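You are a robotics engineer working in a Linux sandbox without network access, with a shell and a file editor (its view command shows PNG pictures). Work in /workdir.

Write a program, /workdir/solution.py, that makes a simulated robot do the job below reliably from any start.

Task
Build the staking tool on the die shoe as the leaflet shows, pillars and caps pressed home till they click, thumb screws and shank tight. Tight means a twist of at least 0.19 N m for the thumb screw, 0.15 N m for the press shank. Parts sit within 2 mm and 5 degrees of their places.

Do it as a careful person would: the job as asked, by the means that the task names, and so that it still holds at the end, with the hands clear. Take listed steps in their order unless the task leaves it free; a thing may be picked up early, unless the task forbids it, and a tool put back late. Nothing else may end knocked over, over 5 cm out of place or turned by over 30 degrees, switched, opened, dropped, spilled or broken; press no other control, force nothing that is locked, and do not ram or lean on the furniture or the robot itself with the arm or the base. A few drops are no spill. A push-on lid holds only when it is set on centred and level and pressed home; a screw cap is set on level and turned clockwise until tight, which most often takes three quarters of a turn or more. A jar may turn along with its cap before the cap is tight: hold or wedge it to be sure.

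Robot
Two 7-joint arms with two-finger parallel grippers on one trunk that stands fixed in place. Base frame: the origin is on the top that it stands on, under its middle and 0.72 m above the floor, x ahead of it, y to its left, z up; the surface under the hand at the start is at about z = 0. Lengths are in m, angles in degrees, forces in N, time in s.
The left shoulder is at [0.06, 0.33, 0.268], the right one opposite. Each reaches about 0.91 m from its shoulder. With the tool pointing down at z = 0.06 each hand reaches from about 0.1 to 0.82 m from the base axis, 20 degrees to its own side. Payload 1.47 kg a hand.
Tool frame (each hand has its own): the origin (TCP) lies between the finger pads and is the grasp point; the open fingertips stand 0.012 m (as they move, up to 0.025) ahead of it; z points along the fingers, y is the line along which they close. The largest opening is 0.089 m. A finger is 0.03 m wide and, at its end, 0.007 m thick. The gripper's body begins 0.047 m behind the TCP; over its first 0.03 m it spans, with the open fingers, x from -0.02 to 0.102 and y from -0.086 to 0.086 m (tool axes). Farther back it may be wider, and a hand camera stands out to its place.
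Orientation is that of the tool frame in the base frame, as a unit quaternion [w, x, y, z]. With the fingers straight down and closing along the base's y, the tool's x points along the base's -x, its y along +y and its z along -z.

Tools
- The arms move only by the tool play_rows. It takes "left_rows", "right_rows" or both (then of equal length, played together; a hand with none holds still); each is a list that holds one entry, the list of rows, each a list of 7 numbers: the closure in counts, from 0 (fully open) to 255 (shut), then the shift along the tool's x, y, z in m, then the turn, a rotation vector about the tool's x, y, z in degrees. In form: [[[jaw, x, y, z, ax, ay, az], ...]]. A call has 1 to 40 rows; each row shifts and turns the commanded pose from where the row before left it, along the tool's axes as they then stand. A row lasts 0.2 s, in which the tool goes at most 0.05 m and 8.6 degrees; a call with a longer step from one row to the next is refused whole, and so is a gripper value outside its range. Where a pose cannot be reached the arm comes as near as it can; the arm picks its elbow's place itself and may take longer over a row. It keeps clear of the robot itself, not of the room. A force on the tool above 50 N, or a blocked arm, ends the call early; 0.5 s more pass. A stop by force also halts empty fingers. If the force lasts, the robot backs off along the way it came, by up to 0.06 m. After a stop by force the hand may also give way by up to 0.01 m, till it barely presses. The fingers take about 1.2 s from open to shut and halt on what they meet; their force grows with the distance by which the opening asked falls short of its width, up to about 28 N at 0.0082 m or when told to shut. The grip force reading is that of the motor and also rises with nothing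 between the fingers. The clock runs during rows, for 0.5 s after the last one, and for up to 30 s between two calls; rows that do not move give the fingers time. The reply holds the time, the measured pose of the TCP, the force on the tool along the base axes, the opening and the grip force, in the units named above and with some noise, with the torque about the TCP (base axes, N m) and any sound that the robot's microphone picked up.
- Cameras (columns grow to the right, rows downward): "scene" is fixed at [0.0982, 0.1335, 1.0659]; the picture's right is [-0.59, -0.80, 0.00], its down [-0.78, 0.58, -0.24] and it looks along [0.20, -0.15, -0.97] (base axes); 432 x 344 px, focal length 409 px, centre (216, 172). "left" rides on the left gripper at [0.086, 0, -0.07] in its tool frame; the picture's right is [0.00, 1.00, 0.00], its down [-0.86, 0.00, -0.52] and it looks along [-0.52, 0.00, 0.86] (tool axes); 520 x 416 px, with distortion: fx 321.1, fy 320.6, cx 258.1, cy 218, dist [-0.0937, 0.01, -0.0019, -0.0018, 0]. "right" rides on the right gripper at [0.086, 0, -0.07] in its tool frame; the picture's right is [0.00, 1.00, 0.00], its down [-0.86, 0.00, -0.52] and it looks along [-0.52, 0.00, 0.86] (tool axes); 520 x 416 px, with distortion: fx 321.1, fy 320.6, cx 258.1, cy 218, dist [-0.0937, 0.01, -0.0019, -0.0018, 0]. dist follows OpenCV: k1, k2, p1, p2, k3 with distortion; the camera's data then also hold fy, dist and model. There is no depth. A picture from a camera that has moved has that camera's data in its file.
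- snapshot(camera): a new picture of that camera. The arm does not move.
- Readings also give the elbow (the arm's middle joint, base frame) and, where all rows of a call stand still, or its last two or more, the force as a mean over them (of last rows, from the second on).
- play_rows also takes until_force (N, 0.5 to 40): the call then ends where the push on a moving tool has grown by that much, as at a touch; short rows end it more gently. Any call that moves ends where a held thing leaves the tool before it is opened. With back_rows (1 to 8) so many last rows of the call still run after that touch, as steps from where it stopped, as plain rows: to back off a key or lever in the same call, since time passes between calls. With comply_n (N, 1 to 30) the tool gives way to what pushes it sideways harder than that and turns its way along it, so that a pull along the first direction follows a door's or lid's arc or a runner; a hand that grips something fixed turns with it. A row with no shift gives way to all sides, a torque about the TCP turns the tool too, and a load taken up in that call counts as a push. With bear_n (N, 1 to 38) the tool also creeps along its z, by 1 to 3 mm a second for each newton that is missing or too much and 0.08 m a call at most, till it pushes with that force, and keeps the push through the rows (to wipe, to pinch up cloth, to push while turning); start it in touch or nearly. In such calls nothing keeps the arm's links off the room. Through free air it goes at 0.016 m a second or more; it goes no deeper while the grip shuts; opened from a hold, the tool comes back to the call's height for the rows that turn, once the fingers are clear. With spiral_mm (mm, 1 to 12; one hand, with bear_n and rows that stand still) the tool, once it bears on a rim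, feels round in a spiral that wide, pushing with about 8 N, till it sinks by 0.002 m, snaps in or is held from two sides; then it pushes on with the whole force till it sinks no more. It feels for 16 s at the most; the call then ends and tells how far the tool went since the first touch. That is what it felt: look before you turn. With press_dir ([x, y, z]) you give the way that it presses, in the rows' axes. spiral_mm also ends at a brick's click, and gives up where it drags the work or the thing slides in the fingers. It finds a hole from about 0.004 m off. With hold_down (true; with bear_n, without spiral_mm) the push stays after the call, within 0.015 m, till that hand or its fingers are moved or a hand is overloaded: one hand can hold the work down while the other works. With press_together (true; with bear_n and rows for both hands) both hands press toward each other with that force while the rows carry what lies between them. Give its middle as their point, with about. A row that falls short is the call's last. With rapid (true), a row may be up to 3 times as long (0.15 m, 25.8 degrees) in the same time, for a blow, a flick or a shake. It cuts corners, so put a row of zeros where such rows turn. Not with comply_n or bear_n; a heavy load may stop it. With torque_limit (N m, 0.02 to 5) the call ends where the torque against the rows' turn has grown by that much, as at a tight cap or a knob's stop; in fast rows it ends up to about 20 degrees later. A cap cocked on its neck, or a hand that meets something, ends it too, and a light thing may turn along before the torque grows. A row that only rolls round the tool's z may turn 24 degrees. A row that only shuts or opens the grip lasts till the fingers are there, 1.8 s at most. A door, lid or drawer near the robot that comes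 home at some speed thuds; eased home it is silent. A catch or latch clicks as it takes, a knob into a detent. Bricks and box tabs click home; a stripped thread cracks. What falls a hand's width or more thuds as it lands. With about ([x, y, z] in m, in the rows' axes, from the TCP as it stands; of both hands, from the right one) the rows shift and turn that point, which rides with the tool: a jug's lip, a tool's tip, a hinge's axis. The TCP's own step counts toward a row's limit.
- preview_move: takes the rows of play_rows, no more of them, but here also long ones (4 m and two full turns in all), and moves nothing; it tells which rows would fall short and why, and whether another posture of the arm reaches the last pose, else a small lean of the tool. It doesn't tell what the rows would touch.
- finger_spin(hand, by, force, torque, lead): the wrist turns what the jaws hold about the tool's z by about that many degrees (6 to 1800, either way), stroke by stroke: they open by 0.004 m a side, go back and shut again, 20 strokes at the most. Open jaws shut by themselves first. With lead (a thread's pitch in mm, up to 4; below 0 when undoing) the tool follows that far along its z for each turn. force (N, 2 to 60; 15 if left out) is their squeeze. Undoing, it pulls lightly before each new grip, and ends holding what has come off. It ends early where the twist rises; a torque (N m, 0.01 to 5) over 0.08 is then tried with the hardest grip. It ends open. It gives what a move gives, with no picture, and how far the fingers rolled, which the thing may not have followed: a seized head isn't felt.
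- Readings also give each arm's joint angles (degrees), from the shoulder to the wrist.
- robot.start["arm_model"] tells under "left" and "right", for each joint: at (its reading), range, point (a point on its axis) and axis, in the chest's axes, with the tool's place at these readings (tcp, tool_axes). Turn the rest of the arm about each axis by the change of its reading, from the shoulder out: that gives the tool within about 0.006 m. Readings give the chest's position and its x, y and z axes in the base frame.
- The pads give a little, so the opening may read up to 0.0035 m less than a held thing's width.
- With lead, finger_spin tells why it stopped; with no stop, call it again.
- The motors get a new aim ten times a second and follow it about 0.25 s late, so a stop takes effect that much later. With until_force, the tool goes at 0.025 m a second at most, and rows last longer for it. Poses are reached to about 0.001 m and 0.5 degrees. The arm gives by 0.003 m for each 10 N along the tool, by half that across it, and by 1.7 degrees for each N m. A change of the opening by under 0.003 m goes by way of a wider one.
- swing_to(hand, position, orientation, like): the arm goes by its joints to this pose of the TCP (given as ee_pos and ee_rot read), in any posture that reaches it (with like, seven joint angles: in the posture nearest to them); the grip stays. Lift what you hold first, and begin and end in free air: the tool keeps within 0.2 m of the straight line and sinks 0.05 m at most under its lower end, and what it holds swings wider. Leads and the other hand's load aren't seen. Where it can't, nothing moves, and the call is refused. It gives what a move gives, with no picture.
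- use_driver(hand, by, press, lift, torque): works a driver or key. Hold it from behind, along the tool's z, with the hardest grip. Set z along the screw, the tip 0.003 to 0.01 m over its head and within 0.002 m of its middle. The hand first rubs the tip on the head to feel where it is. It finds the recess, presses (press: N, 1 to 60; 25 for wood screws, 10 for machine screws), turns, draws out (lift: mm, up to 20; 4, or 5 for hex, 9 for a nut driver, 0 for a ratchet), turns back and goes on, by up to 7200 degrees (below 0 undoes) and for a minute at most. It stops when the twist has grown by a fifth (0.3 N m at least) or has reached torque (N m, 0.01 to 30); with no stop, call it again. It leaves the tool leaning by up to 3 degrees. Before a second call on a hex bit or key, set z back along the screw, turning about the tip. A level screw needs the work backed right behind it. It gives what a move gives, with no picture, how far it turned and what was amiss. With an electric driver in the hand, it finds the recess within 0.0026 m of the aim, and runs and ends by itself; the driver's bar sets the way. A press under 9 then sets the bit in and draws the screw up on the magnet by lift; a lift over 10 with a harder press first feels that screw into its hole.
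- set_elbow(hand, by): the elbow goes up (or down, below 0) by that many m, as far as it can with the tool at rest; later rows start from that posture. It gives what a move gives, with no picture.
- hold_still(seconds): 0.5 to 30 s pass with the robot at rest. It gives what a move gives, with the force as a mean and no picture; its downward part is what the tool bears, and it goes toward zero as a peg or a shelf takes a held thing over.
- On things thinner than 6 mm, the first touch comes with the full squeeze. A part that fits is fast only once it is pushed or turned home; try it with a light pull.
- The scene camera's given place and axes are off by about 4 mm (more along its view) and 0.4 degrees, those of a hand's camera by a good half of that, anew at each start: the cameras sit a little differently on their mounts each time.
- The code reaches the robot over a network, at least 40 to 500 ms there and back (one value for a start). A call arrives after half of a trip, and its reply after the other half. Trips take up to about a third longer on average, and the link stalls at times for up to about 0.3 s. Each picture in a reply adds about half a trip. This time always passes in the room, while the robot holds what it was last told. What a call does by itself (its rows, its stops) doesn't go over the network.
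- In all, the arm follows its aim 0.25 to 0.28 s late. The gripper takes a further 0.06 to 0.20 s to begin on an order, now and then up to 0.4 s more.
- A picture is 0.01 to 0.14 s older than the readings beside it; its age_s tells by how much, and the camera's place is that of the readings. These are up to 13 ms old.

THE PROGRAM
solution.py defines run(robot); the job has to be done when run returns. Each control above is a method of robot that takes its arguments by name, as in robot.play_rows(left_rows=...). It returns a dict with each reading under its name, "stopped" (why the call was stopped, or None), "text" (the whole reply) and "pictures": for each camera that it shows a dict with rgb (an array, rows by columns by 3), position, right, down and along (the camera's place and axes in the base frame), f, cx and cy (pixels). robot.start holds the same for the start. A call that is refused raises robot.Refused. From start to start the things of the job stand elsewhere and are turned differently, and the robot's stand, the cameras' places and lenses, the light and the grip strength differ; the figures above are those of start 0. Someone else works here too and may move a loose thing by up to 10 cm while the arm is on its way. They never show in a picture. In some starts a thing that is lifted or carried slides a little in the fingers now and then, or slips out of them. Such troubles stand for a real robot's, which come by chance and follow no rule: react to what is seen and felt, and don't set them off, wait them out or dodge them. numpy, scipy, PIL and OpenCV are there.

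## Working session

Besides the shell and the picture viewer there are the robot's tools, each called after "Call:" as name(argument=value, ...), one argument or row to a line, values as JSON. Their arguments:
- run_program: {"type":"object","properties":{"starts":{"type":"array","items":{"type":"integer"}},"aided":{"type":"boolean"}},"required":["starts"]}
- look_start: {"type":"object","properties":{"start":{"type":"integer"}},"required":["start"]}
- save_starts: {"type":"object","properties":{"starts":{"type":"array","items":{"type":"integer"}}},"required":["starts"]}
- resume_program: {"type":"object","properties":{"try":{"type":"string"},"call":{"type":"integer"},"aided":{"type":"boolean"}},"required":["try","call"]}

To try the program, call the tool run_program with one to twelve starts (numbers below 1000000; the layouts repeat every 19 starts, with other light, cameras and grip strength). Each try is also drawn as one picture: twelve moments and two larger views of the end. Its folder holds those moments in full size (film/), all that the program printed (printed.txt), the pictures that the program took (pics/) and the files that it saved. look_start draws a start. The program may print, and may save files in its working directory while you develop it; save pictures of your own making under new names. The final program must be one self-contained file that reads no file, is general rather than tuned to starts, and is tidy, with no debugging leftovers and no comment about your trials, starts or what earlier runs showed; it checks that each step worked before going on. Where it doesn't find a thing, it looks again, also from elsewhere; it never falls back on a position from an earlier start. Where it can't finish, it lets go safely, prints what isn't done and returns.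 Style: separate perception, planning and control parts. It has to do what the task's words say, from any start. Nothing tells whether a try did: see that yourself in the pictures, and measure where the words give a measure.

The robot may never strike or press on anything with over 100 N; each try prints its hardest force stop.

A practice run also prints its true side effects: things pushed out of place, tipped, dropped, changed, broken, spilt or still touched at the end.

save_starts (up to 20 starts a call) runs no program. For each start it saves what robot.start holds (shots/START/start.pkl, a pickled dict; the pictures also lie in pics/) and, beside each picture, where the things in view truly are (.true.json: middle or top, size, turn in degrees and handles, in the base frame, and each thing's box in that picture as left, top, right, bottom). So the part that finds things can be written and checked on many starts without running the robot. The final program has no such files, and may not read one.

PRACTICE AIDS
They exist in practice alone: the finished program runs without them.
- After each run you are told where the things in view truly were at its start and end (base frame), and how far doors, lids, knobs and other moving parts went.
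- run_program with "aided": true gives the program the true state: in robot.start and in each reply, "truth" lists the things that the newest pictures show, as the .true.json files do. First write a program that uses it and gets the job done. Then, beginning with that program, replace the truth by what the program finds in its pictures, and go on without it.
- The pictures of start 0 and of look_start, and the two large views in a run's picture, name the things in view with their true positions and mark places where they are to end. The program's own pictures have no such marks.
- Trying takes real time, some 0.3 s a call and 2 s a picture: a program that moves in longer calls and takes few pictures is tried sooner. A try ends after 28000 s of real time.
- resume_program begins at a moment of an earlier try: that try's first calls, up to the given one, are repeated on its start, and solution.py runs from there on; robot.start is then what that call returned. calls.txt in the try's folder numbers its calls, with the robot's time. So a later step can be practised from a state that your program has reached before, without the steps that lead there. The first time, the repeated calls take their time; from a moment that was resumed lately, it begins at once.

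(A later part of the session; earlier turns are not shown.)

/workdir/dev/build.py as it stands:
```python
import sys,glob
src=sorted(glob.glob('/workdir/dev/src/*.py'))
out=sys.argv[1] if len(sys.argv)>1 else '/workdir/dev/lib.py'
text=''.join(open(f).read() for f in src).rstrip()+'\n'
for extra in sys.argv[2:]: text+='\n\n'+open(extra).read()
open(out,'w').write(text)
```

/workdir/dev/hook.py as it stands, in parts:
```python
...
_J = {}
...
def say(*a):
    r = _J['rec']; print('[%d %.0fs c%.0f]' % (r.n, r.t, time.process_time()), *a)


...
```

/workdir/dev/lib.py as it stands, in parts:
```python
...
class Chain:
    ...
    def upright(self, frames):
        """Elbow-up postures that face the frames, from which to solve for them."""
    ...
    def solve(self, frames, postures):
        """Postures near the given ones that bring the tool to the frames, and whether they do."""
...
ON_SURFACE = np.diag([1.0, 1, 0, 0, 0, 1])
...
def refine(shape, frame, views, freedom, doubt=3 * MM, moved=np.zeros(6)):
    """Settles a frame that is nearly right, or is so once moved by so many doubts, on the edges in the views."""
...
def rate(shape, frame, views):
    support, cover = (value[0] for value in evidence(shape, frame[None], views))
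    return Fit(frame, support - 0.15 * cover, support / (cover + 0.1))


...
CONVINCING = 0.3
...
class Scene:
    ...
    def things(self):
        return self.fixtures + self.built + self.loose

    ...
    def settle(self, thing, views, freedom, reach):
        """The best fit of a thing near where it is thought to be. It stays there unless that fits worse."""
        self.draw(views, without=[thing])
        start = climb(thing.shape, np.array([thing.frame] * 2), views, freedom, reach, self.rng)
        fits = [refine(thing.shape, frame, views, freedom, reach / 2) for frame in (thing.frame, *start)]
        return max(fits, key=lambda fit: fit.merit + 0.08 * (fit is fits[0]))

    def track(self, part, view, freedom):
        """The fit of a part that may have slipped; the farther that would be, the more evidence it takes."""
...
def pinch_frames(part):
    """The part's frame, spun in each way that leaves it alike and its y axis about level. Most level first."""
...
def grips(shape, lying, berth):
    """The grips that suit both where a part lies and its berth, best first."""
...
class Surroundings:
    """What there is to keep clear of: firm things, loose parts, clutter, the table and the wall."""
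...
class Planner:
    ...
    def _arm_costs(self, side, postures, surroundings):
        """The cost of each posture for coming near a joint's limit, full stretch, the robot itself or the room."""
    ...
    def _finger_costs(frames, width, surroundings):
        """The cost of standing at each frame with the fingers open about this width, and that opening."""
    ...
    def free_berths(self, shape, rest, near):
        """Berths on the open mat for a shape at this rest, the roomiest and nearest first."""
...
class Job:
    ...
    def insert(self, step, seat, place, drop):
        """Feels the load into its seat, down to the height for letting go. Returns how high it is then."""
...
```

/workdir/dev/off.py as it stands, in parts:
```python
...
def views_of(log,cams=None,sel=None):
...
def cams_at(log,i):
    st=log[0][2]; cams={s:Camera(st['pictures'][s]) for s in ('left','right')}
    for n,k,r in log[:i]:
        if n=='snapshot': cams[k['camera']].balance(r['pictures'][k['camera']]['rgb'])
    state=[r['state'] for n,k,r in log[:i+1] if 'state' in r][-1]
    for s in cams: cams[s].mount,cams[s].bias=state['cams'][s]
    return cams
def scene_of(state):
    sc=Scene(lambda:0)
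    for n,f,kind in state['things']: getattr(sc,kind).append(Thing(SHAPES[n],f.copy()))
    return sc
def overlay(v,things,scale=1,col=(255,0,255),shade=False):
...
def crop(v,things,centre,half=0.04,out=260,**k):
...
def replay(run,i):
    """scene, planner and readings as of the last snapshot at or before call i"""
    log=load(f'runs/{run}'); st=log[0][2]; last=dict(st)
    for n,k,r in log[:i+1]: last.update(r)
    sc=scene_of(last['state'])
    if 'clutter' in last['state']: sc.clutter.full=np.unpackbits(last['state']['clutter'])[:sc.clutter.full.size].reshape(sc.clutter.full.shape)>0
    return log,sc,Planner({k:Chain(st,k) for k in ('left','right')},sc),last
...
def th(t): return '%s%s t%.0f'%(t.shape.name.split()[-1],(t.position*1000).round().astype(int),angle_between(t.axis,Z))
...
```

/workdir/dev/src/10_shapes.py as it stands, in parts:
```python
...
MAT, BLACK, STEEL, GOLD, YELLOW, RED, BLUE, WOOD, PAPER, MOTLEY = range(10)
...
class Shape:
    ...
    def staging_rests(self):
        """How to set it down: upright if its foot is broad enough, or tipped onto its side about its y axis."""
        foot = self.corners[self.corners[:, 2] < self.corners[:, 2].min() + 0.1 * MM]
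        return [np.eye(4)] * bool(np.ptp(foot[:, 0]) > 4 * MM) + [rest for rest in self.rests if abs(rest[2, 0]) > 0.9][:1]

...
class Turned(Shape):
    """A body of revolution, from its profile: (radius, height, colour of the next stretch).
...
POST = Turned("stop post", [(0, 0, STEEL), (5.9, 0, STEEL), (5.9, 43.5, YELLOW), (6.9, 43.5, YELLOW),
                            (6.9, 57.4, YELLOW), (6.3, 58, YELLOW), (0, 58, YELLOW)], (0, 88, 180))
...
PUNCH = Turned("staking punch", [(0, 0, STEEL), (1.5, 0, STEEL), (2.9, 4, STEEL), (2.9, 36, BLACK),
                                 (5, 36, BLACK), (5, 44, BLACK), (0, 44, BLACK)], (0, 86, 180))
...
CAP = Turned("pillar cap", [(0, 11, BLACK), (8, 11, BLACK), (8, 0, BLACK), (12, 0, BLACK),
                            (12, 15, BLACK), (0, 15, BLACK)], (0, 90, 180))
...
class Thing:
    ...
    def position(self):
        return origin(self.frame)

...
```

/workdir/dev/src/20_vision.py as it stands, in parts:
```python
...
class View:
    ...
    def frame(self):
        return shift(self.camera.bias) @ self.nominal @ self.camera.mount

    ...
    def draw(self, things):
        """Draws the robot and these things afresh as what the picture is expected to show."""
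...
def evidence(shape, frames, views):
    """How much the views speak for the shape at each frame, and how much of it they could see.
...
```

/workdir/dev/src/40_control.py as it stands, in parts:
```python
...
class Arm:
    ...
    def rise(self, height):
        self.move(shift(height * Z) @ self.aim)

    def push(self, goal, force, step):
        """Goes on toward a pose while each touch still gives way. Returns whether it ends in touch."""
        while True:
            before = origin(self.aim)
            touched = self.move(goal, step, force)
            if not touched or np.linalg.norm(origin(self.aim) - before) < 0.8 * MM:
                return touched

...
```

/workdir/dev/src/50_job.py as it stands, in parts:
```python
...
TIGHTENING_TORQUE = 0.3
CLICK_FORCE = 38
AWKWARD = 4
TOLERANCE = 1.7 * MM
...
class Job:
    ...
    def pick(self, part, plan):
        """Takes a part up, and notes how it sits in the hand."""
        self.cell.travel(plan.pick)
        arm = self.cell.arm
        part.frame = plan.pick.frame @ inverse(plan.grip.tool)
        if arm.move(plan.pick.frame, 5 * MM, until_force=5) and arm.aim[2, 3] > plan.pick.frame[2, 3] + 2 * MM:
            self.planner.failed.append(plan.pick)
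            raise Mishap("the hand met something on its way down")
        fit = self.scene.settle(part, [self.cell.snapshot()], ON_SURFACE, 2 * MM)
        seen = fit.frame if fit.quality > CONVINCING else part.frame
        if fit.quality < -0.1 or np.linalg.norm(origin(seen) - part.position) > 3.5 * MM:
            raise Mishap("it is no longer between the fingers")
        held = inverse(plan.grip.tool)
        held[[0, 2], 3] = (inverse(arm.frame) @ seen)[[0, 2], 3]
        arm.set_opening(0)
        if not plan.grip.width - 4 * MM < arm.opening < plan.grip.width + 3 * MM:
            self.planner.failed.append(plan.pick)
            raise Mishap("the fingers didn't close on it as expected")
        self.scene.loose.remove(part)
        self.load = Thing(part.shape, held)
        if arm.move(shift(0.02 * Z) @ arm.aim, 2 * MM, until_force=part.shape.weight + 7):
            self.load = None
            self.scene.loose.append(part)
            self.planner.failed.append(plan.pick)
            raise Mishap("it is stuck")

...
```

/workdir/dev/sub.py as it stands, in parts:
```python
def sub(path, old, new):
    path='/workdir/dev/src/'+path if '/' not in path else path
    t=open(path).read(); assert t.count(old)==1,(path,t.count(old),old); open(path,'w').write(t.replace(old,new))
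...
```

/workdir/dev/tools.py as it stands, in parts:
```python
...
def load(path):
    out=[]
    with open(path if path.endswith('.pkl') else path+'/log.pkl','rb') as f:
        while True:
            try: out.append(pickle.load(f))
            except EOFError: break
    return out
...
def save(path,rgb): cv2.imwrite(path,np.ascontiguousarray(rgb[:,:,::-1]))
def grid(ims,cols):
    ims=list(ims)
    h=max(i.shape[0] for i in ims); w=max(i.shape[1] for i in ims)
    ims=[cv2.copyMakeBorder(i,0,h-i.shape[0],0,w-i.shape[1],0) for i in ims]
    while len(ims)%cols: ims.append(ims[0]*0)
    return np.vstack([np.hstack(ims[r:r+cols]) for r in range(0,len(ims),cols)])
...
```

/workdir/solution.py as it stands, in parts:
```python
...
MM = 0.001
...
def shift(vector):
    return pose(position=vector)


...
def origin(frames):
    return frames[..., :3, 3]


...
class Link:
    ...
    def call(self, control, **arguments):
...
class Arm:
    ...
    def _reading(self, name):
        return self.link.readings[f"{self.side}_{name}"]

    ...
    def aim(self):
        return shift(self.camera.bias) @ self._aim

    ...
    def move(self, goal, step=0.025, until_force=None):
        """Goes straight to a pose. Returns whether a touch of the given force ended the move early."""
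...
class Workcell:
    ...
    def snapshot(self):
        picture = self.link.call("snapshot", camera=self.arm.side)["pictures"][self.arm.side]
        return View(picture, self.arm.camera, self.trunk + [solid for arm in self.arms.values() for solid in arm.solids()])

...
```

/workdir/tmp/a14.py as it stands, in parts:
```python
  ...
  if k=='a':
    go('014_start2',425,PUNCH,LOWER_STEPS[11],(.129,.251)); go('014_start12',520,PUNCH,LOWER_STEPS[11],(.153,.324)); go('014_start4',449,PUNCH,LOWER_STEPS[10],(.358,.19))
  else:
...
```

Call:
resume_program(
  try="014_start17",
  call=256,
  aided=true,
)

```text
start 17: the program ran to its end; ended at 578 s after 25 calls; force stops 0; side effects: ds stop2 is still touched; picture: runs/019_start17/film.png
truly, at the start (base frame, m): anvil block middle [0.273, -0.113, 0.008], turned 104.0 degrees; punch plate middle [0.416, 0.038, 0.006], turned -105.0 degrees; backing plate middle [0.218, -0.269, 0.008], turned 142.0 degrees; dowel pin middle [0.444, 0.284, 0.015], turned -40.0 degrees; stop post middle [0.327, 0.102, 0.029], turned -116.0 degrees; die spring middle [0.391, 0.164, 0.024], turned 67.0 degrees; staking punch middle [0.184, 0.284, 0.004], turned -13.0 degrees; stop post middle [0.318, 0.442, 0.034], turned -138.0 degrees; die spring middle [0.131, -0.187, 0.024], turned -108.0 degrees; staking punch middle [0.362, 0.214, 0.004], turned 68.0 degrees; guide pillar middle [0.373, 0.485, 0.05], turned -90.0 degrees; thumb screw middle [0.501, 0.461, 0.02], turned 73.0 degrees; pillar cap middle [0.437, -0.179, 0.008], turned 164.0 degrees; guide pillar middle [0.373, 0.435, 0.05], turned -90.0 degrees; thumb screw middle [0.158, 0.072, 0.02], turned -108.0 degrees; pillar cap middle [0.082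, 0.007, 0.008], turned -27.0 degrees
truly, at the end (base frame, m): anvil block middle [0.268, 0.15, 0.028], turned 90.0 degrees; punch plate middle [0.416, 0.038, 0.006], turned -105.0 degrees; backing plate middle [0.218, -0.269, 0.008], turned 142.0 degrees; stop post middle [0.268, 0.103, 0.033], turned -116.0 degrees; die spring middle [0.391, 0.164, 0.024], turned 67.0 degrees; staking punch middle [0.184, 0.284, 0.004], turned -13.0 degrees; stop post middle [0.318, 0.441, 0.036], turned -135.0 degrees; die spring middle [0.131, -0.187, 0.024], turned -108.0 degrees; staking punch middle [0.362, 0.214, 0.004], turned 68.0 degrees; guide pillar middle [0.373, 0.485, 0.05], turned -90.0 degrees; thumb screw middle [0.501, 0.461, 0.02], turned 73.0 degrees; pillar cap middle [0.437, -0.179, 0.008], turned 164.0 degrees; guide pillar middle [0.373, 0.435, 0.05], turned -90.0 degrees; thumb screw middle [0.158, 0.072, 0.02], turned -108.0 degrees; pillar cap middle [0.082, 0.007, 0.008], turned -27.0 degrees; press shank middle [0.318, 0.03, 0.028], turned -90.0 degrees
left 17 troubles 0
```

```bash
cd /workdir; cat runs/019_start17/out.txt | cut -c1-200
```

```text
[0 0s c3] 45 1 2.0032502060022206
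[0 0s c3] 45 -1 1.727500316074281
[5 538s c3] True
[9 543s c3] [300.1 459.7  47.9] [-0.1, -1.3, 2.8] [-4. -1.  8.] 12.0
[11 548s c3] [300.1 459.6  48.1] [-0.9, 0.0, -4.0] [ 9.  9. 10.] 12.0
[13 553s c3] [299.9 459.5  48.6] [0.3, 2.9, -13.8] [27. 26. 11.] 12.0
[15 558s c3] [300.2 459.6  49.4] [-0.6, 3.6, -19.6] [36. 31.  7.] 12.0
[17 562s c3] [300.  459.3  49.9] [-1.4, 5.0, -23.4] [42. 41.  9.] 12.0
[19 567s c3] [300.  459.4  50.6] [1.0, 5.7, -28.2] [47. 40. 11.] 12.0
[21 572s c3] [299.7 459.3  51.9] [-0.6, 9.7, -32.8] [57. 45. 18.] 12.0
[23 577s c3] [297.9 460.9  54.9] [-4.2, 10.7, -30.7] [62. 55. 14.] 11.2
[25 578s c3] [{'name': 'stop post', 'centre': [0.268, 0.103, 0.033], 'size': [0.015, 0.015, 0.058], 'yaw': -116.0, 'tilt': 0, 'foot_top_z': [0.004, 0.062]}, {'name': 'stop post', 'centre': [0.318, 0.4
[25 578s c3] end; rss MB 156
```

```bash
cd /workdir; python - <<'E'
s=open('tmp/e2.py').read()
s=s[:s.index('    def st')]+'''    for i in range(60):
        cell.link.call('hold_still',seconds=4); f=arm._reading('force')[2]
        if i%5==0:
            cell.snapshot(); say(origin(arm.frame)*1000,arm._reading('force'),arm.opening*1000,[(t['centre'],t['tilt']) for t in _J['rec'].truth if t['name']=='stop post' and t['centre'][1]>.3])
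        if f>-20: arm.move(shift(min((22+f)*.3,3)*MM*Z)@arm.aim,.001)
        if not arm.holding or arm.aim[2,3]>.09: break
    cell.snapshot()
    say([t for t in _J['rec'].truth if t['name']=='stop post'][-1])
'''
open('tmp/e2.py','w').write(s)
E
python dev/build.py solution.py dev/hook.py tmp/e2.py
```

```text
(no output)
```

Call:
resume_program(
  try="014_start17",
  call=256,
  aided=true,
)

```text
start 17: the program ran to its end; ended at 766 s after 82 calls; force stops 0; side effects: none; picture: runs/020_start17/film.png
truly, at the start (base frame, m): anvil block middle [0.273, -0.113, 0.008], turned 104.0 degrees; punch plate middle [0.416, 0.038, 0.006], turned -105.0 degrees; backing plate middle [0.218, -0.269, 0.008], turned 142.0 degrees; dowel pin middle [0.444, 0.284, 0.015], turned -40.0 degrees; stop post middle [0.327, 0.102, 0.029], turned -116.0 degrees; die spring middle [0.391, 0.164, 0.024], turned 67.0 degrees; staking punch middle [0.184, 0.284, 0.004], turned -13.0 degrees; stop post middle [0.318, 0.442, 0.034], turned -138.0 degrees; die spring middle [0.131, -0.187, 0.024], turned -108.0 degrees; staking punch middle [0.362, 0.214, 0.004], turned 68.0 degrees; guide pillar middle [0.373, 0.485, 0.05], turned -90.0 degrees; thumb screw middle [0.501, 0.461, 0.02], turned 73.0 degrees; pillar cap middle [0.437, -0.179, 0.008], turned 164.0 degrees; guide pillar middle [0.373, 0.435, 0.05], turned -90.0 degrees; thumb screw middle [0.158, 0.072, 0.02], turned -108.0 degrees; pillar cap middle [0.082, 0.007, 0.008], turned -27.0 degrees
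truly, at the end (base frame, m): anvil block middle [0.268, 0.15, 0.028], turned 90.0 degrees; punch plate middle [0.416, 0.038, 0.006], turned -105.0 degrees; backing plate middle [0.218, -0.269, 0.008], turned 142.0 degrees; stop post middle [0.268, 0.103, 0.033], turned -116.0 degrees; die spring middle [0.391, 0.164, 0.024], turned 67.0 degrees; staking punch middle [0.184, 0.284, 0.004], turned -13.0 degrees; stop post middle [0.339, 0.431, 0.027], turned -115.0 degrees; die spring middle [0.131, -0.187, 0.024], turned -108.0 degrees; staking punch middle [0.362, 0.214, 0.004], turned 68.0 degrees; guide pillar middle [0.373, 0.485, 0.05], turned -90.0 degrees; thumb screw middle [0.501, 0.461, 0.02], turned 73.0 degrees; pillar cap middle [0.437, -0.179, 0.008], turned 164.0 degrees; guide pillar middle [0.373, 0.435, 0.05], turned -90.0 degrees; thumb screw middle [0.158, 0.072, 0.02], turned -108.0 degrees; pillar cap middle [0.082, 0.007, 0.008], turned -27.0 degrees; press shank middle [0.318, 0.03, 0.028], turned -90.0 degrees
Traceback (most recent call last):
  File "solution.py", line 1565, in move
    self._check(reply)
    ~~~~~~~~~~~^^^^^^^
  File "solution.py", line 1538, in _check
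    raise (Dropped if "left the tool" in reply["stopped"] else Mishap)(reply["stopped"])
<run_path>.Dropped: stopped in row 1 (left hand): the held thing left the tool; the commanded pose is now the measured one
left 17 troubles 0
```

```bash
cd /workdir; cat runs/020_start17/out.txt | cut -c1-200
```

```text
[0 0s c3] 45 1 2.0032502060022206
[0 0s c3] 45 -1 1.727500316074281
[5 538s c3] False
[10 544s c3] [299.3 460.1  48. ] [-1.3, 1.0, 3.7] 12.200000000000001 [([0.318, 0.442, 0.034], 0)]
[20 572s c3] [299.4 459.9  51. ] [0.2, 6.1, -20.8] 12.200000000000001 [([0.318, 0.442, 0.035], 0)]
[28 596s c3] [299.7 459.9  52.3] [-1.8, 5.5, -16.8] 12.200000000000001 [([0.318, 0.442, 0.037], 0)]
[35 621s c3] [299.6 459.8  54.3] [0.1, 4.8, -19.7] 12.200000000000001 [([0.318, 0.442, 0.038], 0)]
[43 646s c4] [299.6 459.7  55.5] [1.2, 4.8, -20.1] 12.200000000000001 [([0.318, 0.442, 0.04], 0)]
[51 670s c4] [299.7 459.5  57.1] [-0.1, 7.4, -21.3] 12.200000000000001 [([0.318, 0.441, 0.041], 1)]
[58 694s c4] [299.6 459.4  59. ] [1.1, 6.2, -19.7] 12.200000000000001 [([0.318, 0.441, 0.043], 1)]
[66 719s c4] [299.9 458.9  60.4] [-0.1, 6.6, -20.0] 12.200000000000001 [([0.318, 0.441, 0.044], 2)]
[75 744s c4] [299.6 458.5  62.1] [2.0, 5.2, -21.7] 12.200000000000001 [([0.318, 0.441, 0.046], 2)]
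Traceback (most recent call last):
  File "solution.py", line 2190, in run
    globals().get('experiment', lambda job: job.run())(job)
    ~~~~~~~~~~~~~~~~~~~~~~~~~~~~~~~~~~~~~~~~~~~~~~~~~~^^^^^
  File "solution.py", line 2221, in experiment
    if f>-20: arm.move(shift(min((22+f)*.3,3)*MM*Z)@arm.aim,.001)
              ~~~~~~~~^^^^^^^^^^^^^^^^^^^^^^^^^^^^^^^^^^^^^^^^^^^
  File "solution.py", line 1565, in move
    self._check(reply)
    ~~~~~~~~~~~^^^^^^^
  File "solution.py", line 1538, in _check
    raise (Dropped if "left the tool" in reply["stopped"] else Mishap)(reply["stopped"])
<run_path>.Dropped: stopped in row 1 (left hand): the held thing left the tool; the commanded pose is now the measured one
[82 766s c4] end; rss MB 156
```

```bash
cd /workdir; cat > tmp/e3.py <<'E'
RESUME=('014_start17',262,4)
def experiment(job):
    P,sc,cell=job.planner,job.scene,job.cell
    arm=cell.arm
    for i in range(100):
        cell.link.call('hold_still',seconds=4); f=arm._reading('force')[2]
        if i%5==0:
            cell.snapshot(); say(origin(arm.frame)*1000,arm._reading('force'),arm.opening*1000,[(t['centre'],t['tilt']) for t in _J['rec'].truth if t['name']=='stop post' and t['centre'][1]>.3])
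        if f>-10: arm.move(shift(min((11.5+f)*.3,3)*MM*Z)@arm.aim,.001)
        if not arm.holding or arm.aim[2,3]>.11: break
    cell.snapshot()
    say([t for t in _J['rec'].truth if t['name']=='stop post'][-1])
E
python dev/build.py solution.py dev/hook.py tmp/e3.py
```

```text
(no output)
```

Call:
resume_program(
  try="014_start17",
  call=262,
  aided=true,
)

```text
start 17: the program ran to its end; ended at 992 s after 140 calls; force stops 0; side effects: ds stop2 is still touched; picture: runs/021_start17/film.png
truly, at the start (base frame, m): anvil block middle [0.273, -0.113, 0.008], turned 104.0 degrees; punch plate middle [0.416, 0.038, 0.006], turned -105.0 degrees; backing plate middle [0.218, -0.269, 0.008], turned 142.0 degrees; dowel pin middle [0.444, 0.284, 0.015], turned -40.0 degrees; stop post middle [0.327, 0.102, 0.029], turned -116.0 degrees; die spring middle [0.391, 0.164, 0.024], turned 67.0 degrees; staking punch middle [0.184, 0.284, 0.004], turned -13.0 degrees; stop post middle [0.318, 0.442, 0.034], turned -138.0 degrees; die spring middle [0.131, -0.187, 0.024], turned -108.0 degrees; staking punch middle [0.362, 0.214, 0.004], turned 68.0 degrees; guide pillar middle [0.373, 0.485, 0.05], turned -90.0 degrees; thumb screw middle [0.501, 0.461, 0.02], turned 73.0 degrees; pillar cap middle [0.437, -0.179, 0.008], turned 164.0 degrees; guide pillar middle [0.373, 0.435, 0.05], turned -90.0 degrees; thumb screw middle [0.158, 0.072, 0.02], turned -108.0 degrees; pillar cap middle [0.082, 0.007, 0.008], turned -27.0 degrees
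truly, at the end (base frame, m): anvil block middle [0.268, 0.15, 0.028], turned 90.0 degrees; punch plate middle [0.416, 0.038, 0.006], turned -105.0 degrees; backing plate middle [0.218, -0.269, 0.008], turned 142.0 degrees; stop post middle [0.268, 0.103, 0.033], turned -116.0 degrees; die spring middle [0.391, 0.164, 0.024], turned 67.0 degrees; staking punch middle [0.184, 0.284, 0.004], turned -13.0 degrees; stop post middle [0.317, 0.442, 0.07], turned -137.0 degrees; die spring middle [0.131, -0.187, 0.024], turned -108.0 degrees; staking punch middle [0.362, 0.214, 0.004], turned 68.0 degrees; guide pillar middle [0.373, 0.485, 0.05], turned -90.0 degrees; thumb screw middle [0.501, 0.461, 0.02], turned 73.0 degrees; pillar cap middle [0.437, -0.179, 0.008], turned 164.0 degrees; guide pillar middle [0.373, 0.435, 0.05], turned -90.0 degrees; thumb screw middle [0.158, 0.072, 0.02], turned -108.0 degrees; pillar cap middle [0.082, 0.007, 0.008], turned -27.0 degrees; press shank middle [0.318, 0.03, 0.028], turned -90.0 degrees
left 17 troubles 0
```

```bash
cd /workdir; cat $(ls -d runs/*_start17 | tail -1)/out.txt | cut -c1-160 | head -30
```

```text
[2 548s c3] [321.6 443.3  74.1] [0.8, 0.5, -1.0] 14.7 [([0.318, 0.442, 0.034], 0)]
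[10 574s c3] [321.5 443.2  75.1] [4.3, 0.9, -10.8] 14.7 [([0.318, 0.442, 0.035], 0)]
[17 598s c3] [321.4 443.2  75.6] [3.2, 1.4, -10.3] 14.7 [([0.318, 0.442, 0.036], 0)]
[25 622s c3] [321.7 443.1  76.4] [3.3, 2.1, -10.6] 14.7 [([0.318, 0.442, 0.036], 0)]
[32 646s c3] [321.5 443.1  77.3] [3.5, 1.4, -10.6] 14.7 [([0.318, 0.442, 0.037], 0)]
[39 670s c3] [321.2 443.1  78. ] [3.3, 0.9, -11.0] 14.7 [([0.318, 0.442, 0.038], 0)]
[46 694s c3] [321.2 443.4  78.7] [5.1, -0.2, -10.5] 14.7 [([0.318, 0.442, 0.038], 0)]
[53 718s c3] [321.4 443.1  79.6] [3.5, 1.6, -10.1] 14.7 [([0.318, 0.442, 0.039], 0)]
[61 743s c3] [321.3 443.2  80.2] [3.7, 1.8, -11.1] 14.7 [([0.318, 0.442, 0.04], 0)]
[68 767s c3] [321.2 443.   81. ] [3.6, 1.6, -10.6] 14.7 [([0.318, 0.442, 0.041], 0)]
[76 791s c4] [321.  442.9  82. ] [5.2, 3.1, -13.7] 14.7 [([0.318, 0.442, 0.041], 1)]
[82 814s c4] [320.9 442.9  82.7] [4.4, 1.6, -11.4] 14.7 [([0.318, 0.442, 0.042], 1)]
[90 839s c4] [321.2 442.6  83.4] [1.0, 0.6, -9.7] 14.7 [([0.318, 0.442, 0.043], 1)]
[99 864s c4] [320.8 442.9  84.5] [3.2, 1.8, -12.8] 14.7 [([0.318, 0.442, 0.044], 1)]
[106 888s c4] [320.7 442.8  85.2] [2.7, 1.7, -12.0] 14.7 [([0.318, 0.442, 0.045], 1)]
[112 911s c4] [321.1 443.1  86. ] [-0.4, 0.1, -12.5] 14.7 [([0.318, 0.442, 0.045], 0)]
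[118 934s c4] [321.6 442.9  86.9] [-0.7, 0.2, -8.8] 14.7 [([0.318, 0.442, 0.046], 0)]
[127 961s c4] [321.7 443.4  93.7] [0.1, -0.1, -1.6] 14.7 [([0.318, 0.442, 0.053], 11)]
[138 990s c4] [321.3 443.4 108.1] [-0.3, 0.0, 0.2] 14.7 [([0.317, 0.442, 0.067], 11)]
[140 992s c5] {'name': 'stop post', 'centre': [0.317, 0.442, 0.07], 'size': [0.015, 0.015, 0.058], 'yaw': -137.0, 'tilt': 11, 'foot_top_z': [0.04, 0.101]}
[140 992s c5] end; rss MB 155
```

```bash
cd /workdir; export OMP_NUM_THREADS=1 OPENBLAS_NUM_THREADS=1; cat > tmp/b1.py <<'E'
import sys; sys.path.insert(0,'/workdir/dev')
from off import *
log=load('runs/014_start17')
ims=[]
for i in (276,288,300):
    vs,_=views_of(log,cams_at(log,i),[i]); v=vs[0]; sc=scene_of(v.state)
    post=[t for t in sc.loose if t.shape is POST][0]
    sc.draw([v],without=[post])
    ims.append(crop(v,[],post.position,0.04,340)); 
    print(evidence(POST,post.frame[None],[v]), v.gains)
save('tmp/b1.png',grid(ims,3))
E
python tmp/b1.py; grep -h "no longer" runs/01[34]_*/out.txt | sort | uniq -c; sed -n '/^def evidence/,/^def climb/p' dev/src/20_vision.py; sed -n 1,42p dev/src/20_vision.py
```

```text
(array([-0.12]), array([0.21])) [1.07 1.04 1.03]
(array([-0.13]), array([0.2])) [1.07 1.02 1.03]
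(array([0.19]), array([0.56])) [1.07 1.02 1.02]
      2 Trouble with the die spring: it is no longer between the fingers
      2 Trouble with the pillar cap: it is no longer between the fingers
      2 Trouble with the staking punch: it is no longer between the fingers
      2 Trouble with the stop post: it is no longer between the fingers
def evidence(shape, frames, views):
    """How much the views speak for the shape at each frame, and how much of it they could see.

    Colours count where they differ from what would be seen without it, edges where they run as its
    own do. Steel that mirrors the table or the hand has no colour of its own. A full view counts about 1.
    """
    support, cover = np.zeros((2, len(frames)))
    for view in views:
        spots, depths = view.project(origin(frames))
        margin = FOCAL * shape.radius / np.maximum(depths, 0.01)
        near = (np.abs(spots - PRINCIPAL) < PRINCIPAL + margin[:, None]).all(axis=1) & (depths > 0)
        if not near.any():
            continue
        camera = inverse(view.frame)
        spun, skin_seen, edges_seen = shape.face(frames[near], origin(view.frame))
        placed = (camera @ spun).astype(np.float32)
        rotations = np.swapaxes(placed[:, :3, :3], 1, 2)
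        cues = [_skin_evidence(shape, view, placed, rotations, skin_seen, camera[:3, 2])]
        if shape.outlined:
            cues.append(_edge_evidence(shape, view, placed, rotations, edges_seen))
            support[near] -= _overflow(shape, view, placed)
        for gain, weight in cues:
            support[near] += (gain * weight).sum(axis=1) / len(cues)
            cover[near] += weight.sum(axis=1) / len(cues)
    return support, cover


def _skin_evidence(shape, view, placed, rotations, seen, up):
    skin = shape.skin
    points = transform(placed, skin.points.astype(np.float32))
    normals = skin.normals.astype(np.float32) @ rotations
    toward = -points / np.sqrt(np.einsum("nmk,nmk->nm", points, points))[..., None]
    facing = np.einsum("nmk,nmk->nm", normals, toward)
    mirroring = (skin.colours == STEEL) & ((2 * facing * (normals @ up) - toward @ up < 0.2) | (points[..., 2] < UNDER_HAND))
    fine, coarse, free = view.look_up(points, 2 * MM)
    codes = view.codes.take(fine)
    own, other = AGREEMENT[skin.colours, codes], AGREEMENT[view.expected.take(coarse), codes]
    weight = np.maximum(facing, 0) * (seen & free & ~mirroring) * (skin.areas / shape.mean_area)
    return own * (2 - other) - 1, weight


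def _overflow(shape, view, placed):
    """The share of the shape's outline beyond which one of its colours goes on unexplained."""
    corners = transform(placed, shape.corners.astype(np.float32))
    rim = np.take_along_axis(corners, (view.pixels(corners) @ COMPASS.T).argmax(axis=1)[..., None], axis=1)
    rim[..., :2] += COMPASS * (1 * MM + 3.5 * rim[..., 2:] / FOCAL)
    sides = np.roll(rim, -1, axis=1) - rim
    fine, coarse, free = view.look_up(rim + np.multiply.outer([0.125, 0.375, 0.625, 0.875], sides), 2 * MM)
    codes = view.codes.take(fine)
    own = np.max([AGREEMENT[colour].take(codes) for colour in shape.colours], axis=0)
    strange = np.maximum(own - AGREEMENT[view.expected.take(coarse), codes], 0) * free
    lengths = np.linalg.norm(sides[..., :2], axis=2)
    return (strange.mean(axis=0) * lengths).sum(axis=1) / lengths.sum(axis=1)


def _edge_samples(shape, placed, rotations):
    """The edge samples in the camera's frame, and their spans across the line of sight."""
    points = transform(placed, shape.edges.points.astype(np.float32))
    spans = shape.edges.spans.astype(np.float32) @ rotations
    return points, spans[..., :2] - points[..., :2] * (spans[..., 2:] / np.maximum(points[..., 2:], 0.01))


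def _edge_evidence(shape, view, placed, rotations, seen):
    points, spans = _edge_samples(shape, placed, rotations)
    fine, _, free = view.look_up(points, 2 * MM)
    du, dv = spans[..., 0], spans[..., 1]
    length = np.hypot(du, dv) + 1e-9
    edges = view.edges.reshape(-1, 2).take(fine, axis=0)
    match = (edges[..., 0] * (dv * dv - du * du) - edges[..., 1] * (2 * du * dv)) / (127 * length * length)
    return 2 * np.maximum(match, 0) - 0.35, length * (seen & free) / (6 * np.sqrt(shape.mean_area))


def climb(shape, frames, views, freedom, reach, rng, tries=14):

# ==================================================================================================
# Perception: cameras and pictures
# ==================================================================================================

WIDTH, HEIGHT, FOCAL = 572, 464, 320.0
PRINCIPAL = np.array([WIDTH - 1, HEIGHT - 1]) / 2
MAT_COLOUR = np.array([49.0, 100.0, 79.0])

# Ranges of red/green, blue/green and green relative to the mat, in a picture balanced on the mat.
COLOUR_RANGES = {
    MAT: [((0.38, 0.64), (0.74, 0.86), (0.45, 1.5))],
    BLACK: [((0.85, 1.08), (0.92, 1.10), (0.05, 0.88)), ((0.45, 1.0), (0.75, 1.05), (0.05, 0.34))],
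    STEEL: [((0.86, 1.05), (0.91, 1.04), (0.80, 4.0))],
    GOLD: [((0.68, 1.36), (0.14, 0.55), (0.40, 4.0))],
    YELLOW: [((1.05, 1.30), (0.12, 0.38), (0.75, 4.0))],
    RED: [((1.40, 3.60), (0.68, 1.02), (0.12, 1.6))],
    BLUE: [((0.30, 0.85), (1.25, 2.80), (0.08, 1.5))],
    WOOD: [((0.97, 1.16), (0.67, 0.81), (0.45, 3.0))],
    PAPER: [((0.95, 1.08), (0.88, 1.03), (1.10, 4.0))],
}
DARK_FLOOR = 6.0
COLOUR_LOW, COLOUR_STEP, COLOUR_BINS = np.array([-1.4, -2.0, -2.6]), np.array([0.04, 0.04, 0.2]), (72, 76, 21)


def colour_table():
    """For each named colour and each colour code: how well they agree, from 0 to 1."""
    codes = np.indices(COLOUR_BINS).reshape(3, -1).T
    values = COLOUR_LOW + (codes + 0.5) * COLOUR_STEP

    def within(ranges):
        low, high = np.log(ranges).T
        beyond = np.maximum(0, np.maximum(low - values, values - high)) / [0.08, 0.06, 0.22]
        return np.exp(-0.5 * (beyond ** 2).sum(axis=1))

    table = [np.max([within(ranges) for ranges in COLOUR_RANGES[colour]], axis=0) for colour in range(MOTLEY)]
    return np.array(table + [1 - within(COLOUR_RANGES[MAT][0])], np.float32)


AGREEMENT = colour_table()
```

View /workdir/tmp/b1.png

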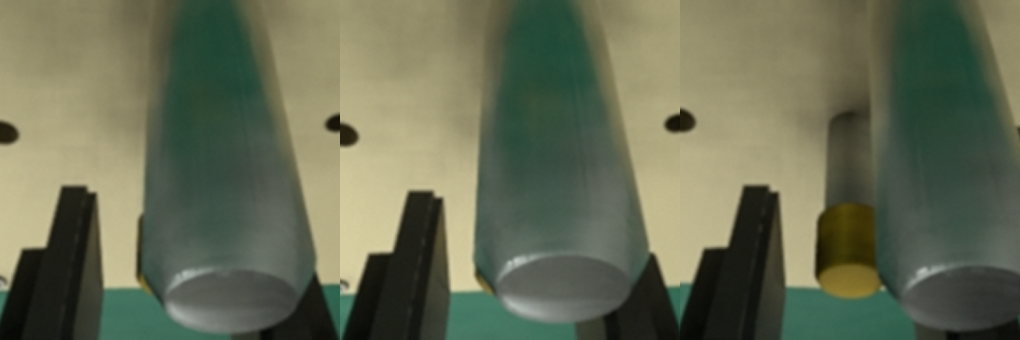

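```bash
cd /workdir; grep -h -B1 "no longer" runs/01[34]_*/out.txt | grep settle | cut -c1-150; grep -n "Fit = \|class Fit" -A8 dev/src/20_vision.py | head -30; sed -n '/^def refine/,/^def /p' dev/src/20_vision.py
```

```text
[545 995s c179]     settle punch m0.01 q0.14 d[-0.2  0.3  0. ] r0.3 est-true [-0.4  0.7 -0.8] tilt 86/86
[318 608s c124]     settle spring m-0.75 q-0.57 d[ 0.2 -0.1  0. ] r0.0 est-true [-50.6  12.4   0. ] tilt 0/0
[435 788s c174]     settle punch m-0.05 q0.08 d[-0.2  0.2  0. ] r0.2 est-true [ 0.4 -0.9  0.2] tilt 86/86
[856 1879s c301]     settle cap m0.41 q0.57 d[ 0.2 -3.7  0. ] r0.0 est-true [-60.5 111.5  -0.5] tilt 0/0
[867 1900s c308]     settle cap m0.45 q0.61 d[-0.1 -3.9  0. ] r0.0 est-true [-60.6 110.9  -0.5] tilt 0/0
[364 752s c177]     settle spring m-0.78 q-0.59 d[ 0.2 -0.   0. ] r0.0 est-true [-80.   11.4   0. ] tilt 0/0
[276 579s c177]     settle post m-0.12 q-0.27 d[0.4 0.3 0. ] r0.0 est-true [-0.3  0.5  0.2] tilt 1/0
[288 612s c195]     settle post m-0.14 q-0.34 d[-0.5  0.4  0. ] r0.0 est-true [-1.1  0.3  0.1] tilt 0/0
199:Fit = namedtuple("Fit", "frame merit quality")
200-
201-ON_SURFACE = np.diag([1.0, 1, 0, 0, 0, 1])
202-UP_AND_DOWN = np.diag([0.2, 0.2, 1, 0, 0, 0])
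203-ANY_WAY = np.eye(6)
204-UNDER_HAND = 0.18
205-COMPASS = ring(1, 0, 12)[:, :2].astype(np.float32)
206-
207-
def refine(shape, frame, views, freedom, doubt=3 * MM, moved=np.zeros(6)):
    """Settles a frame that is nearly right, or is so once moved by so many doubts, on the edges in the views."""
    spread = scaled(freedom, shape, doubt)
    for reach in (4, 3, 2, 2, 1.5):
        equations = [edge_equations(shape, nudge(frame, spread @ moved), view, reach) for view in views]
        slopes = np.vstack([equation[0] for equation in equations]) @ spread
        misses = np.concatenate([equation[2] for equation in equations])
        moved = moved + np.linalg.solve(slopes.T @ slopes + np.eye(6), slopes.T @ misses - moved)
    return rate(shape, nudge(frame, spread @ moved), views)


def rate(shape, frame, views):
```

```bash
cd /workdir; f=$(grep -l "cap: it is no longer" runs/01[34]_*/out.txt); echo $f; grep -B4 -A6 "cap: it is no longer" $f | cut -c1-200 | head -24; cat > tmp/b1.py <<'E'
import sys; sys.path.insert(0,'/workdir/dev')
from off import *
log=load(sys.argv[1])
ims=[]
idx=[i for i,(n,k,r) in enumerate(log) if n=='snapshot' and 846<=i<=867]
for i in idx[-6:]:
    vs,_=views_of(log,cams_at(log,i),[i]); v=vs[0]; sc=scene_of(v.state)
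    caps=[t for t in sc.loose if t.shape is CAP]
    post=min(caps,key=lambda t:np.linalg.norm(t.position[:2]-origin(v.frame)[:2]))
    ims.append(crop(v,[post],post.position,0.04,340)); print(i,th(post))
save('tmp/b1.png',grid(ims,3))
E
python tmp/b1.py $(dirname $f)
```

```text
runs/014_start1/out.txt
[851 1867s c298]     settle cap m1.16 q0.69 d[-0.1  0.1 -0.6] r2.5 est-true [-60.8 115.2  -1.1] tilt 3/0
[851 1867s c298]     relocate cap[153 186   8] t0 moved 0.5 est-true [-60.6 115.2  -0.5] tilt 0/0
[851 1867s c301]     transfer cost 2.7 grip c2.0 tip[8.8 0.8] drop0.0 | l c0.4 lean30 op37 q[ 65  -6   0 163  -8  53  -7] | l c0.3 lean30 op37 q[ 51   1   0 135 -20  69 -28]
[856 1879s c301]     settle cap m0.41 q0.57 d[ 0.2 -3.7  0. ] r0.0 est-true [-60.5 111.5  -0.5] tilt 0/0
Trouble with the pillar cap: it is no longer between the fingers
[862 1887s c305]     settle cap m1.15 q0.69 d[-0.   0.5 -0.9] r3.5 est-true [-60.5 115.2  -1.4] tilt 4/0
[862 1887s c305]     relocate cap[154 186   8] t0 moved 0.5 est-true [-60.5 114.7  -0.5] tilt 0/0
[862 1887s c308]     transfer cost 2.8 grip c2.0 tip[8.8 0.8] drop0.0 | l c0.5 lean30 op37 q[ 68  -7   0 164 -12  52  -9] | l c0.3 lean30 op37 q[ 51   1   0 135 -20  69 -28]
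[867 1900s c308]     settle cap m0.45 q0.61 d[-0.1 -3.9  0. ] r0.0 est-true [-60.6 110.9  -0.5] tilt 0/0
Trouble with the pillar cap: it is no longer between the fingers
[873 1908s c312]     settle cap m1.19 q0.70 d[-0.   0.3 -0.8] r3.3 est-true [-60.4 114.8  -1.3] tilt 3/0
[873 1908s c312]     relocate cap[154 186   8] t0 moved 0.2 est-true [-60.4 114.5  -0.5] tilt 0/0
[873 1908s c315]     transfer cost 2.8 grip c2.0 tip[8.8 0.8] drop0.0 | l c0.5 lean30 op37 q[ 68  -7   0 164 -12  52 -10] | l c0.3 lean30 op37 q[ 51   1   0 135 -20  69 -28]
[878 1920s c316]     settle cap m0.38 q0.53 d[0.2 0.2 0. ] r0.0 est-true [-60.3 114.8  -0.5] tilt 0/0
[880 1925s c316]     pick opening 23.4 of 24.0
[885 1930s c316]     track cap q0.73 d[-0.  -0.2 -0.1] r3.4 est-true [103.2  56.8 107.3] tilt 3/0
851 cap[214  71   8] t0
856 cap[214  71   8] t0
860 cap[214  71   8] t0
862 cap[214  71   8] t0
867 cap[214  71   8] t0
```

View /workdir/tmp/b1.png

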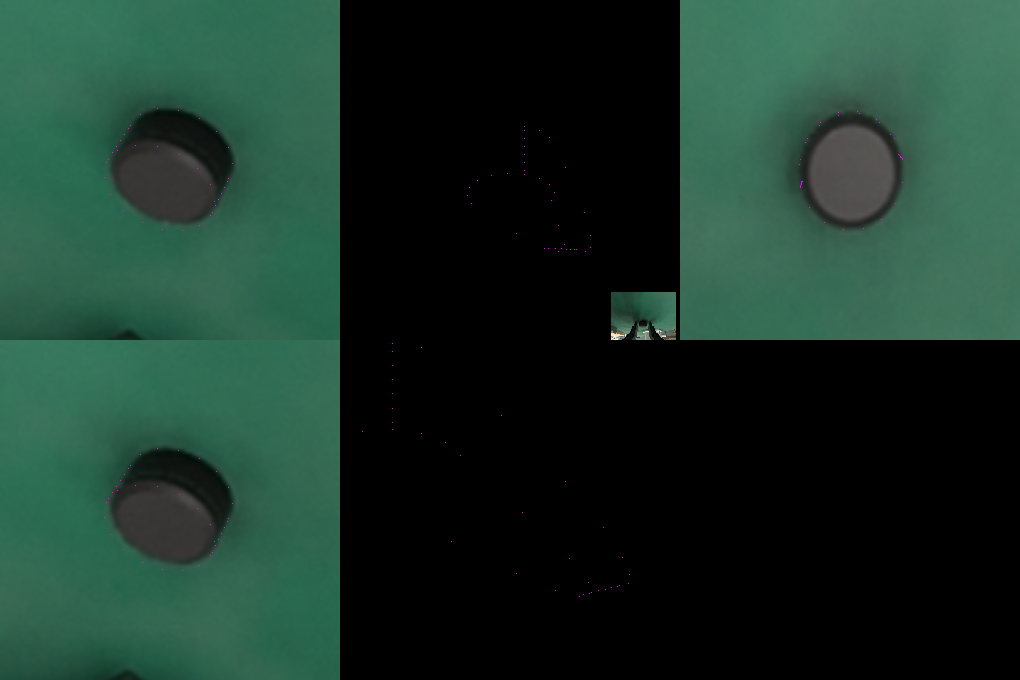

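```bash
cd /workdir; cat > tmp/b1.py <<'E'
import sys; sys.path.insert(0,'/workdir/dev')
from off import *
log=load('runs/014_start1')
ims=[]
for i in (856,867,878):
    vs,_=views_of(log,cams_at(log,i),[i]); v=vs[0]; sc=scene_of(v.state)
    post=min([t for t in sc.loose if t.shape is CAP],key=lambda t:np.linalg.norm(t.position[:2]-(.153,.186)))
    fit=sc.settle(post,[v],ON_SURFACE,2*MM); print(rate(CAP,post.frame,[v])[1:],fit[1:])
    ims.append(crop(v,[post],post.position,0.03,340)); 
save('tmp/b1.png',grid(ims,3))
E
python tmp/b1.py; grep -n "^CAP =" -A3 dev/src/10_shapes.py
```

```text
(np.float64(0.25184071547854153), np.float64(0.4014241128001035)) (np.float64(0.30494702271231267), np.float64(0.4577473268824026))
(np.float64(0.31911569776396864), np.float64(0.4720674056508367)) (np.float64(0.4509118564931203), np.float64(0.6106071752545291))
(np.float64(0.35888353110569277), np.float64(0.51433866243479)) (np.float64(0.37774584162303293), np.float64(0.5343781090232702))
239:CAP = Turned("pillar cap", [(0, 11, BLACK), (8, 11, BLACK), (8, 0, BLACK), (12, 0, BLACK),
240-                            (12, 15, BLACK), (0, 15, BLACK)], (0, 90, 180))
241-
242-ANVIL_HOLES = holes(8.4, BLACK, *pair(23))
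```

View /workdir/tmp/b1.png

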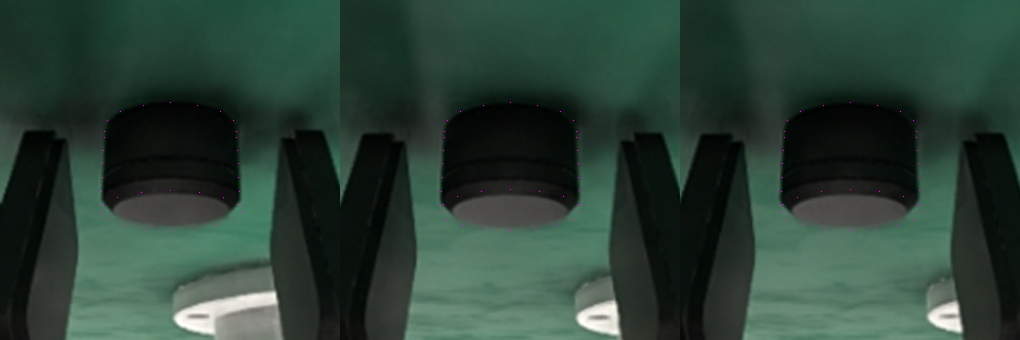

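```bash
cd /workdir; export OMP_NUM_THREADS=1 OPENBLAS_NUM_THREADS=1; cat > tmp/b3.py <<'E'
import sys; sys.path.insert(0,'/workdir/dev')
from off import *
log=load('runs/014_start1')
idx=[i for i,(n,k,r) in enumerate(log) if n=='snapshot' and 847<=i<=878]
vs,_=views_of(log,cams_at(log,878),idx); sc=scene_of(vs[-1].state)
cap=min([t for t in sc.loose if t.shape is CAP],key=lambda t:np.linalg.norm(t.position[:2]-(.153,.186)))
sc.draw(vs,without=[cap])
for R in (11.8,12):
  for r,h,H in ((R,14.9,15),(10,12,15),(10,12.5,15),(10,13,15),(10.5,13,15),(10,12,14),(10,13,16),(9.5,12.5,15)):
    S=Turned("pillar cap", [(0, 11, BLACK), (8, 11, BLACK), (8, 0, BLACK), (R, 0, BLACK),(R,h,BLACK),(r, H, BLACK), (0, H, BLACK)], (0, 90, 180))
    f=cap.frame.copy(); f[2,3]=H/2*MM
    fit=refine(S,f,vs,ON_SURFACE,2*MM); print(R,r,h,H,'%.2f %.2f'%fit[1:],origin(fit.frame)*1000)
E
python tmp/b3.py
```

```text
11.8 11.8 14.9 15 4.44 0.62 [153.56 185.38   7.5 ]
11.8 10 12 15 5.62 0.80 [153.47 185.89   7.5 ]
11.8 10 12.5 15 5.89 0.82 [153.48 185.87   7.5 ]
11.8 10 13 15 6.23 0.85 [153.47 185.88   7.5 ]
11.8 10.5 13 15 5.87 0.81 [153.46 186.01   7.5 ]
11.8 10 12 14 5.15 0.72 [153.47 186.17   7.  ]
11.8 10 13 16 5.08 0.74 [153.48 185.78   8.  ]
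11.8 9.5 12.5 15 5.88 0.81 [153.52 185.73   7.5 ]
12 12 14.9 15 3.94 0.56 [153.58 185.55   7.5 ]
12 10 12 15 5.67 0.80 [153.55 185.99   7.5 ]
12 10 12.5 15 5.80 0.81 [153.56 185.97   7.5 ]
12 10 13 15 6.18 0.84 [153.55 185.94   7.5 ]
12 10.5 13 15 5.69 0.79 [153.54 186.11   7.5 ]
12 10 12 14 5.20 0.72 [153.57 186.27   7.  ]
12 10 13 16 5.01 0.72 [153.56 185.88   8.  ]
12 9.5 12.5 15 5.79 0.80 [153.6  185.86   7.5 ]
```

```bash
cd /workdir; export OMP_NUM_THREADS=1 OPENBLAS_NUM_THREADS=1; cat dev/sub.py; python - <<'E'
import sys; sys.path.insert(0,'dev')
from sub import *
sub('10_shapes.py','(12, 15, BLACK), (0, 15, BLACK)]','(12, 13, BLACK), (10, 15, BLACK), (0, 15, BLACK)]')
sub('40_control.py','''    def push(self''','''    def ease_up(self, height, force):
        """Lifts what sticks with a steady pull, for as long as it keeps coming. Returns whether it came up."""
        heights = [self.frame[2, 3]]
        while heights[-1] < heights[0] + height:
            if len(heights) > 12 and heights[-1] - heights[-12] < 0.4 * MM:
                return False
            self.rise((force + self._reading("force")[2]) * 0.2 * MM)
            self.link.call("hold_still", seconds=4)
            heights.append(self.frame[2, 3])
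        return True

    def push(self''')
sub('50_job.py','''        fit = self.scene.settle(part, [self.cell.snapshot()], ON_SURFACE, 2 * MM)
        seen = fit.frame if fit.quality > CONVINCING else part.frame
        if fit.quality < -0.1 or''','''        fit = self.scene.track(part, self.cell.snapshot(), ON_SURFACE)
        seen = fit.frame if fit.quality > CONVINCING else part.frame
        if fit.merit < -0.3 or''')
sub('50_job.py','''        if arm.move(shift(0.02 * Z) @ arm.aim, 2 * MM, until_force=part.shape.weight + 7):
''','''        pull = part.shape.weight + PULL
        if arm.move(shift(0.02 * Z) @ arm.aim, 2 * MM, until_force=pull) and not arm.ease_up(0.02, pull):
''')
sub('50_job.py','CLICK_FORCE = 38\n','CLICK_FORCE, PULL = 38, 10\n')
E
python dev/build.py; cat > tmp/b4.py <<'E'
import sys; sys.path.insert(0,'/workdir/dev')
from off import *
log,sc,P,last=replay('014_start12',520)
part=min([t for t in sc.loose if t.shape is PUNCH],key=lambda t:np.linalg.norm(t.position[:2]-(.153,.324)))
print(th(part),part.axis,[th(t) for t in sc.things() if np.linalg.norm(t.position[:2]-part.position[:2])<.25])
vs,_=views_of(log,cams_at(log,520),[i for i in range(505,521)])
save('tmp/b1.png',grid([overlay(v,[part]) for v in vs[-2:]],2))
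S=Surroundings(sc,P.trunk,without=part); pin=pinch_frames(part)
berth=next(P.free_berths(PUNCH,PUNCH.staging_rests()[0],part.position))
n=0
for g in itertools.islice(grips(PUNCH,pin[0],berth),200):
    picks=pin@g.tool; c,o=P._finger_costs(picks,.01,S)
    if np.isfinite(c.min()):
        k=c.argmin(); f=picks[k]
        out=[]
        for side in P.chains:
            ch=P.chains[side]; q,ok=ch.solve(f[None],ch.upright(f[None])); out.append((side[0],bool(ok[0]),np.degrees(q[0]).round().astype(int).tolist(),float(P._arm_costs(side,q,S)[0].round(1))))
        n+=1
        if n<14: print('%.1f'%g.cost,'%.1f'%c.min(),origin(f)*1000,'z',f[:3,2],'x',f[:3,0],out)
print(n)
E
python tmp/b4.py
```

```text
def sub(path, old, new):
    path='/workdir/dev/src/'+path if '/' not in path else path
    t=open(path).read(); assert t.count(old)==1,(path,t.count(old),old); open(path,'w').write(t.replace(old,new))
def cut(path, start, end, new):
    path='/workdir/dev/src/'+path if '/' not in path else path
    t=open(path).read(); assert t.count(start)==1,(path,t.count(start),start); a=t.index(start); z=t.index(end,a) if end else len(t); open(path,'w').write(t[:a]+new+t[z:])
punch[153 324   4] t86 [0.36 0.93 0.07] ['rack[318 350  10] t0', 'pin[268 123  19] t0', 'post[268 147  33] t0', 'pillar[268 172  50] t0', 'spring[268 172  44] t0', 'screw[215 181  20] t0', 'punch[153 324   4] t86']
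7.0 1.3 [163.63 352.62  26.99] z [-0.3  -0.77 -0.56] x [-0.2  -0.52  0.83] [('l', True, [-48, 9, 0, 161, 19, 66, -176], inf), ('r', False, [78, 75, 1, 30, 6, 117, -170], inf)]
7.5 1.9 [162.61 349.95  27.47] z [-0.3  -0.77 -0.56] x [-0.2  -0.52  0.83] [('l', True, [-48, 8, 0, 161, 19, 66, -176], inf), ('r', False, [78, 75, 1, 30, 6, 117, -170], inf)]
2
```

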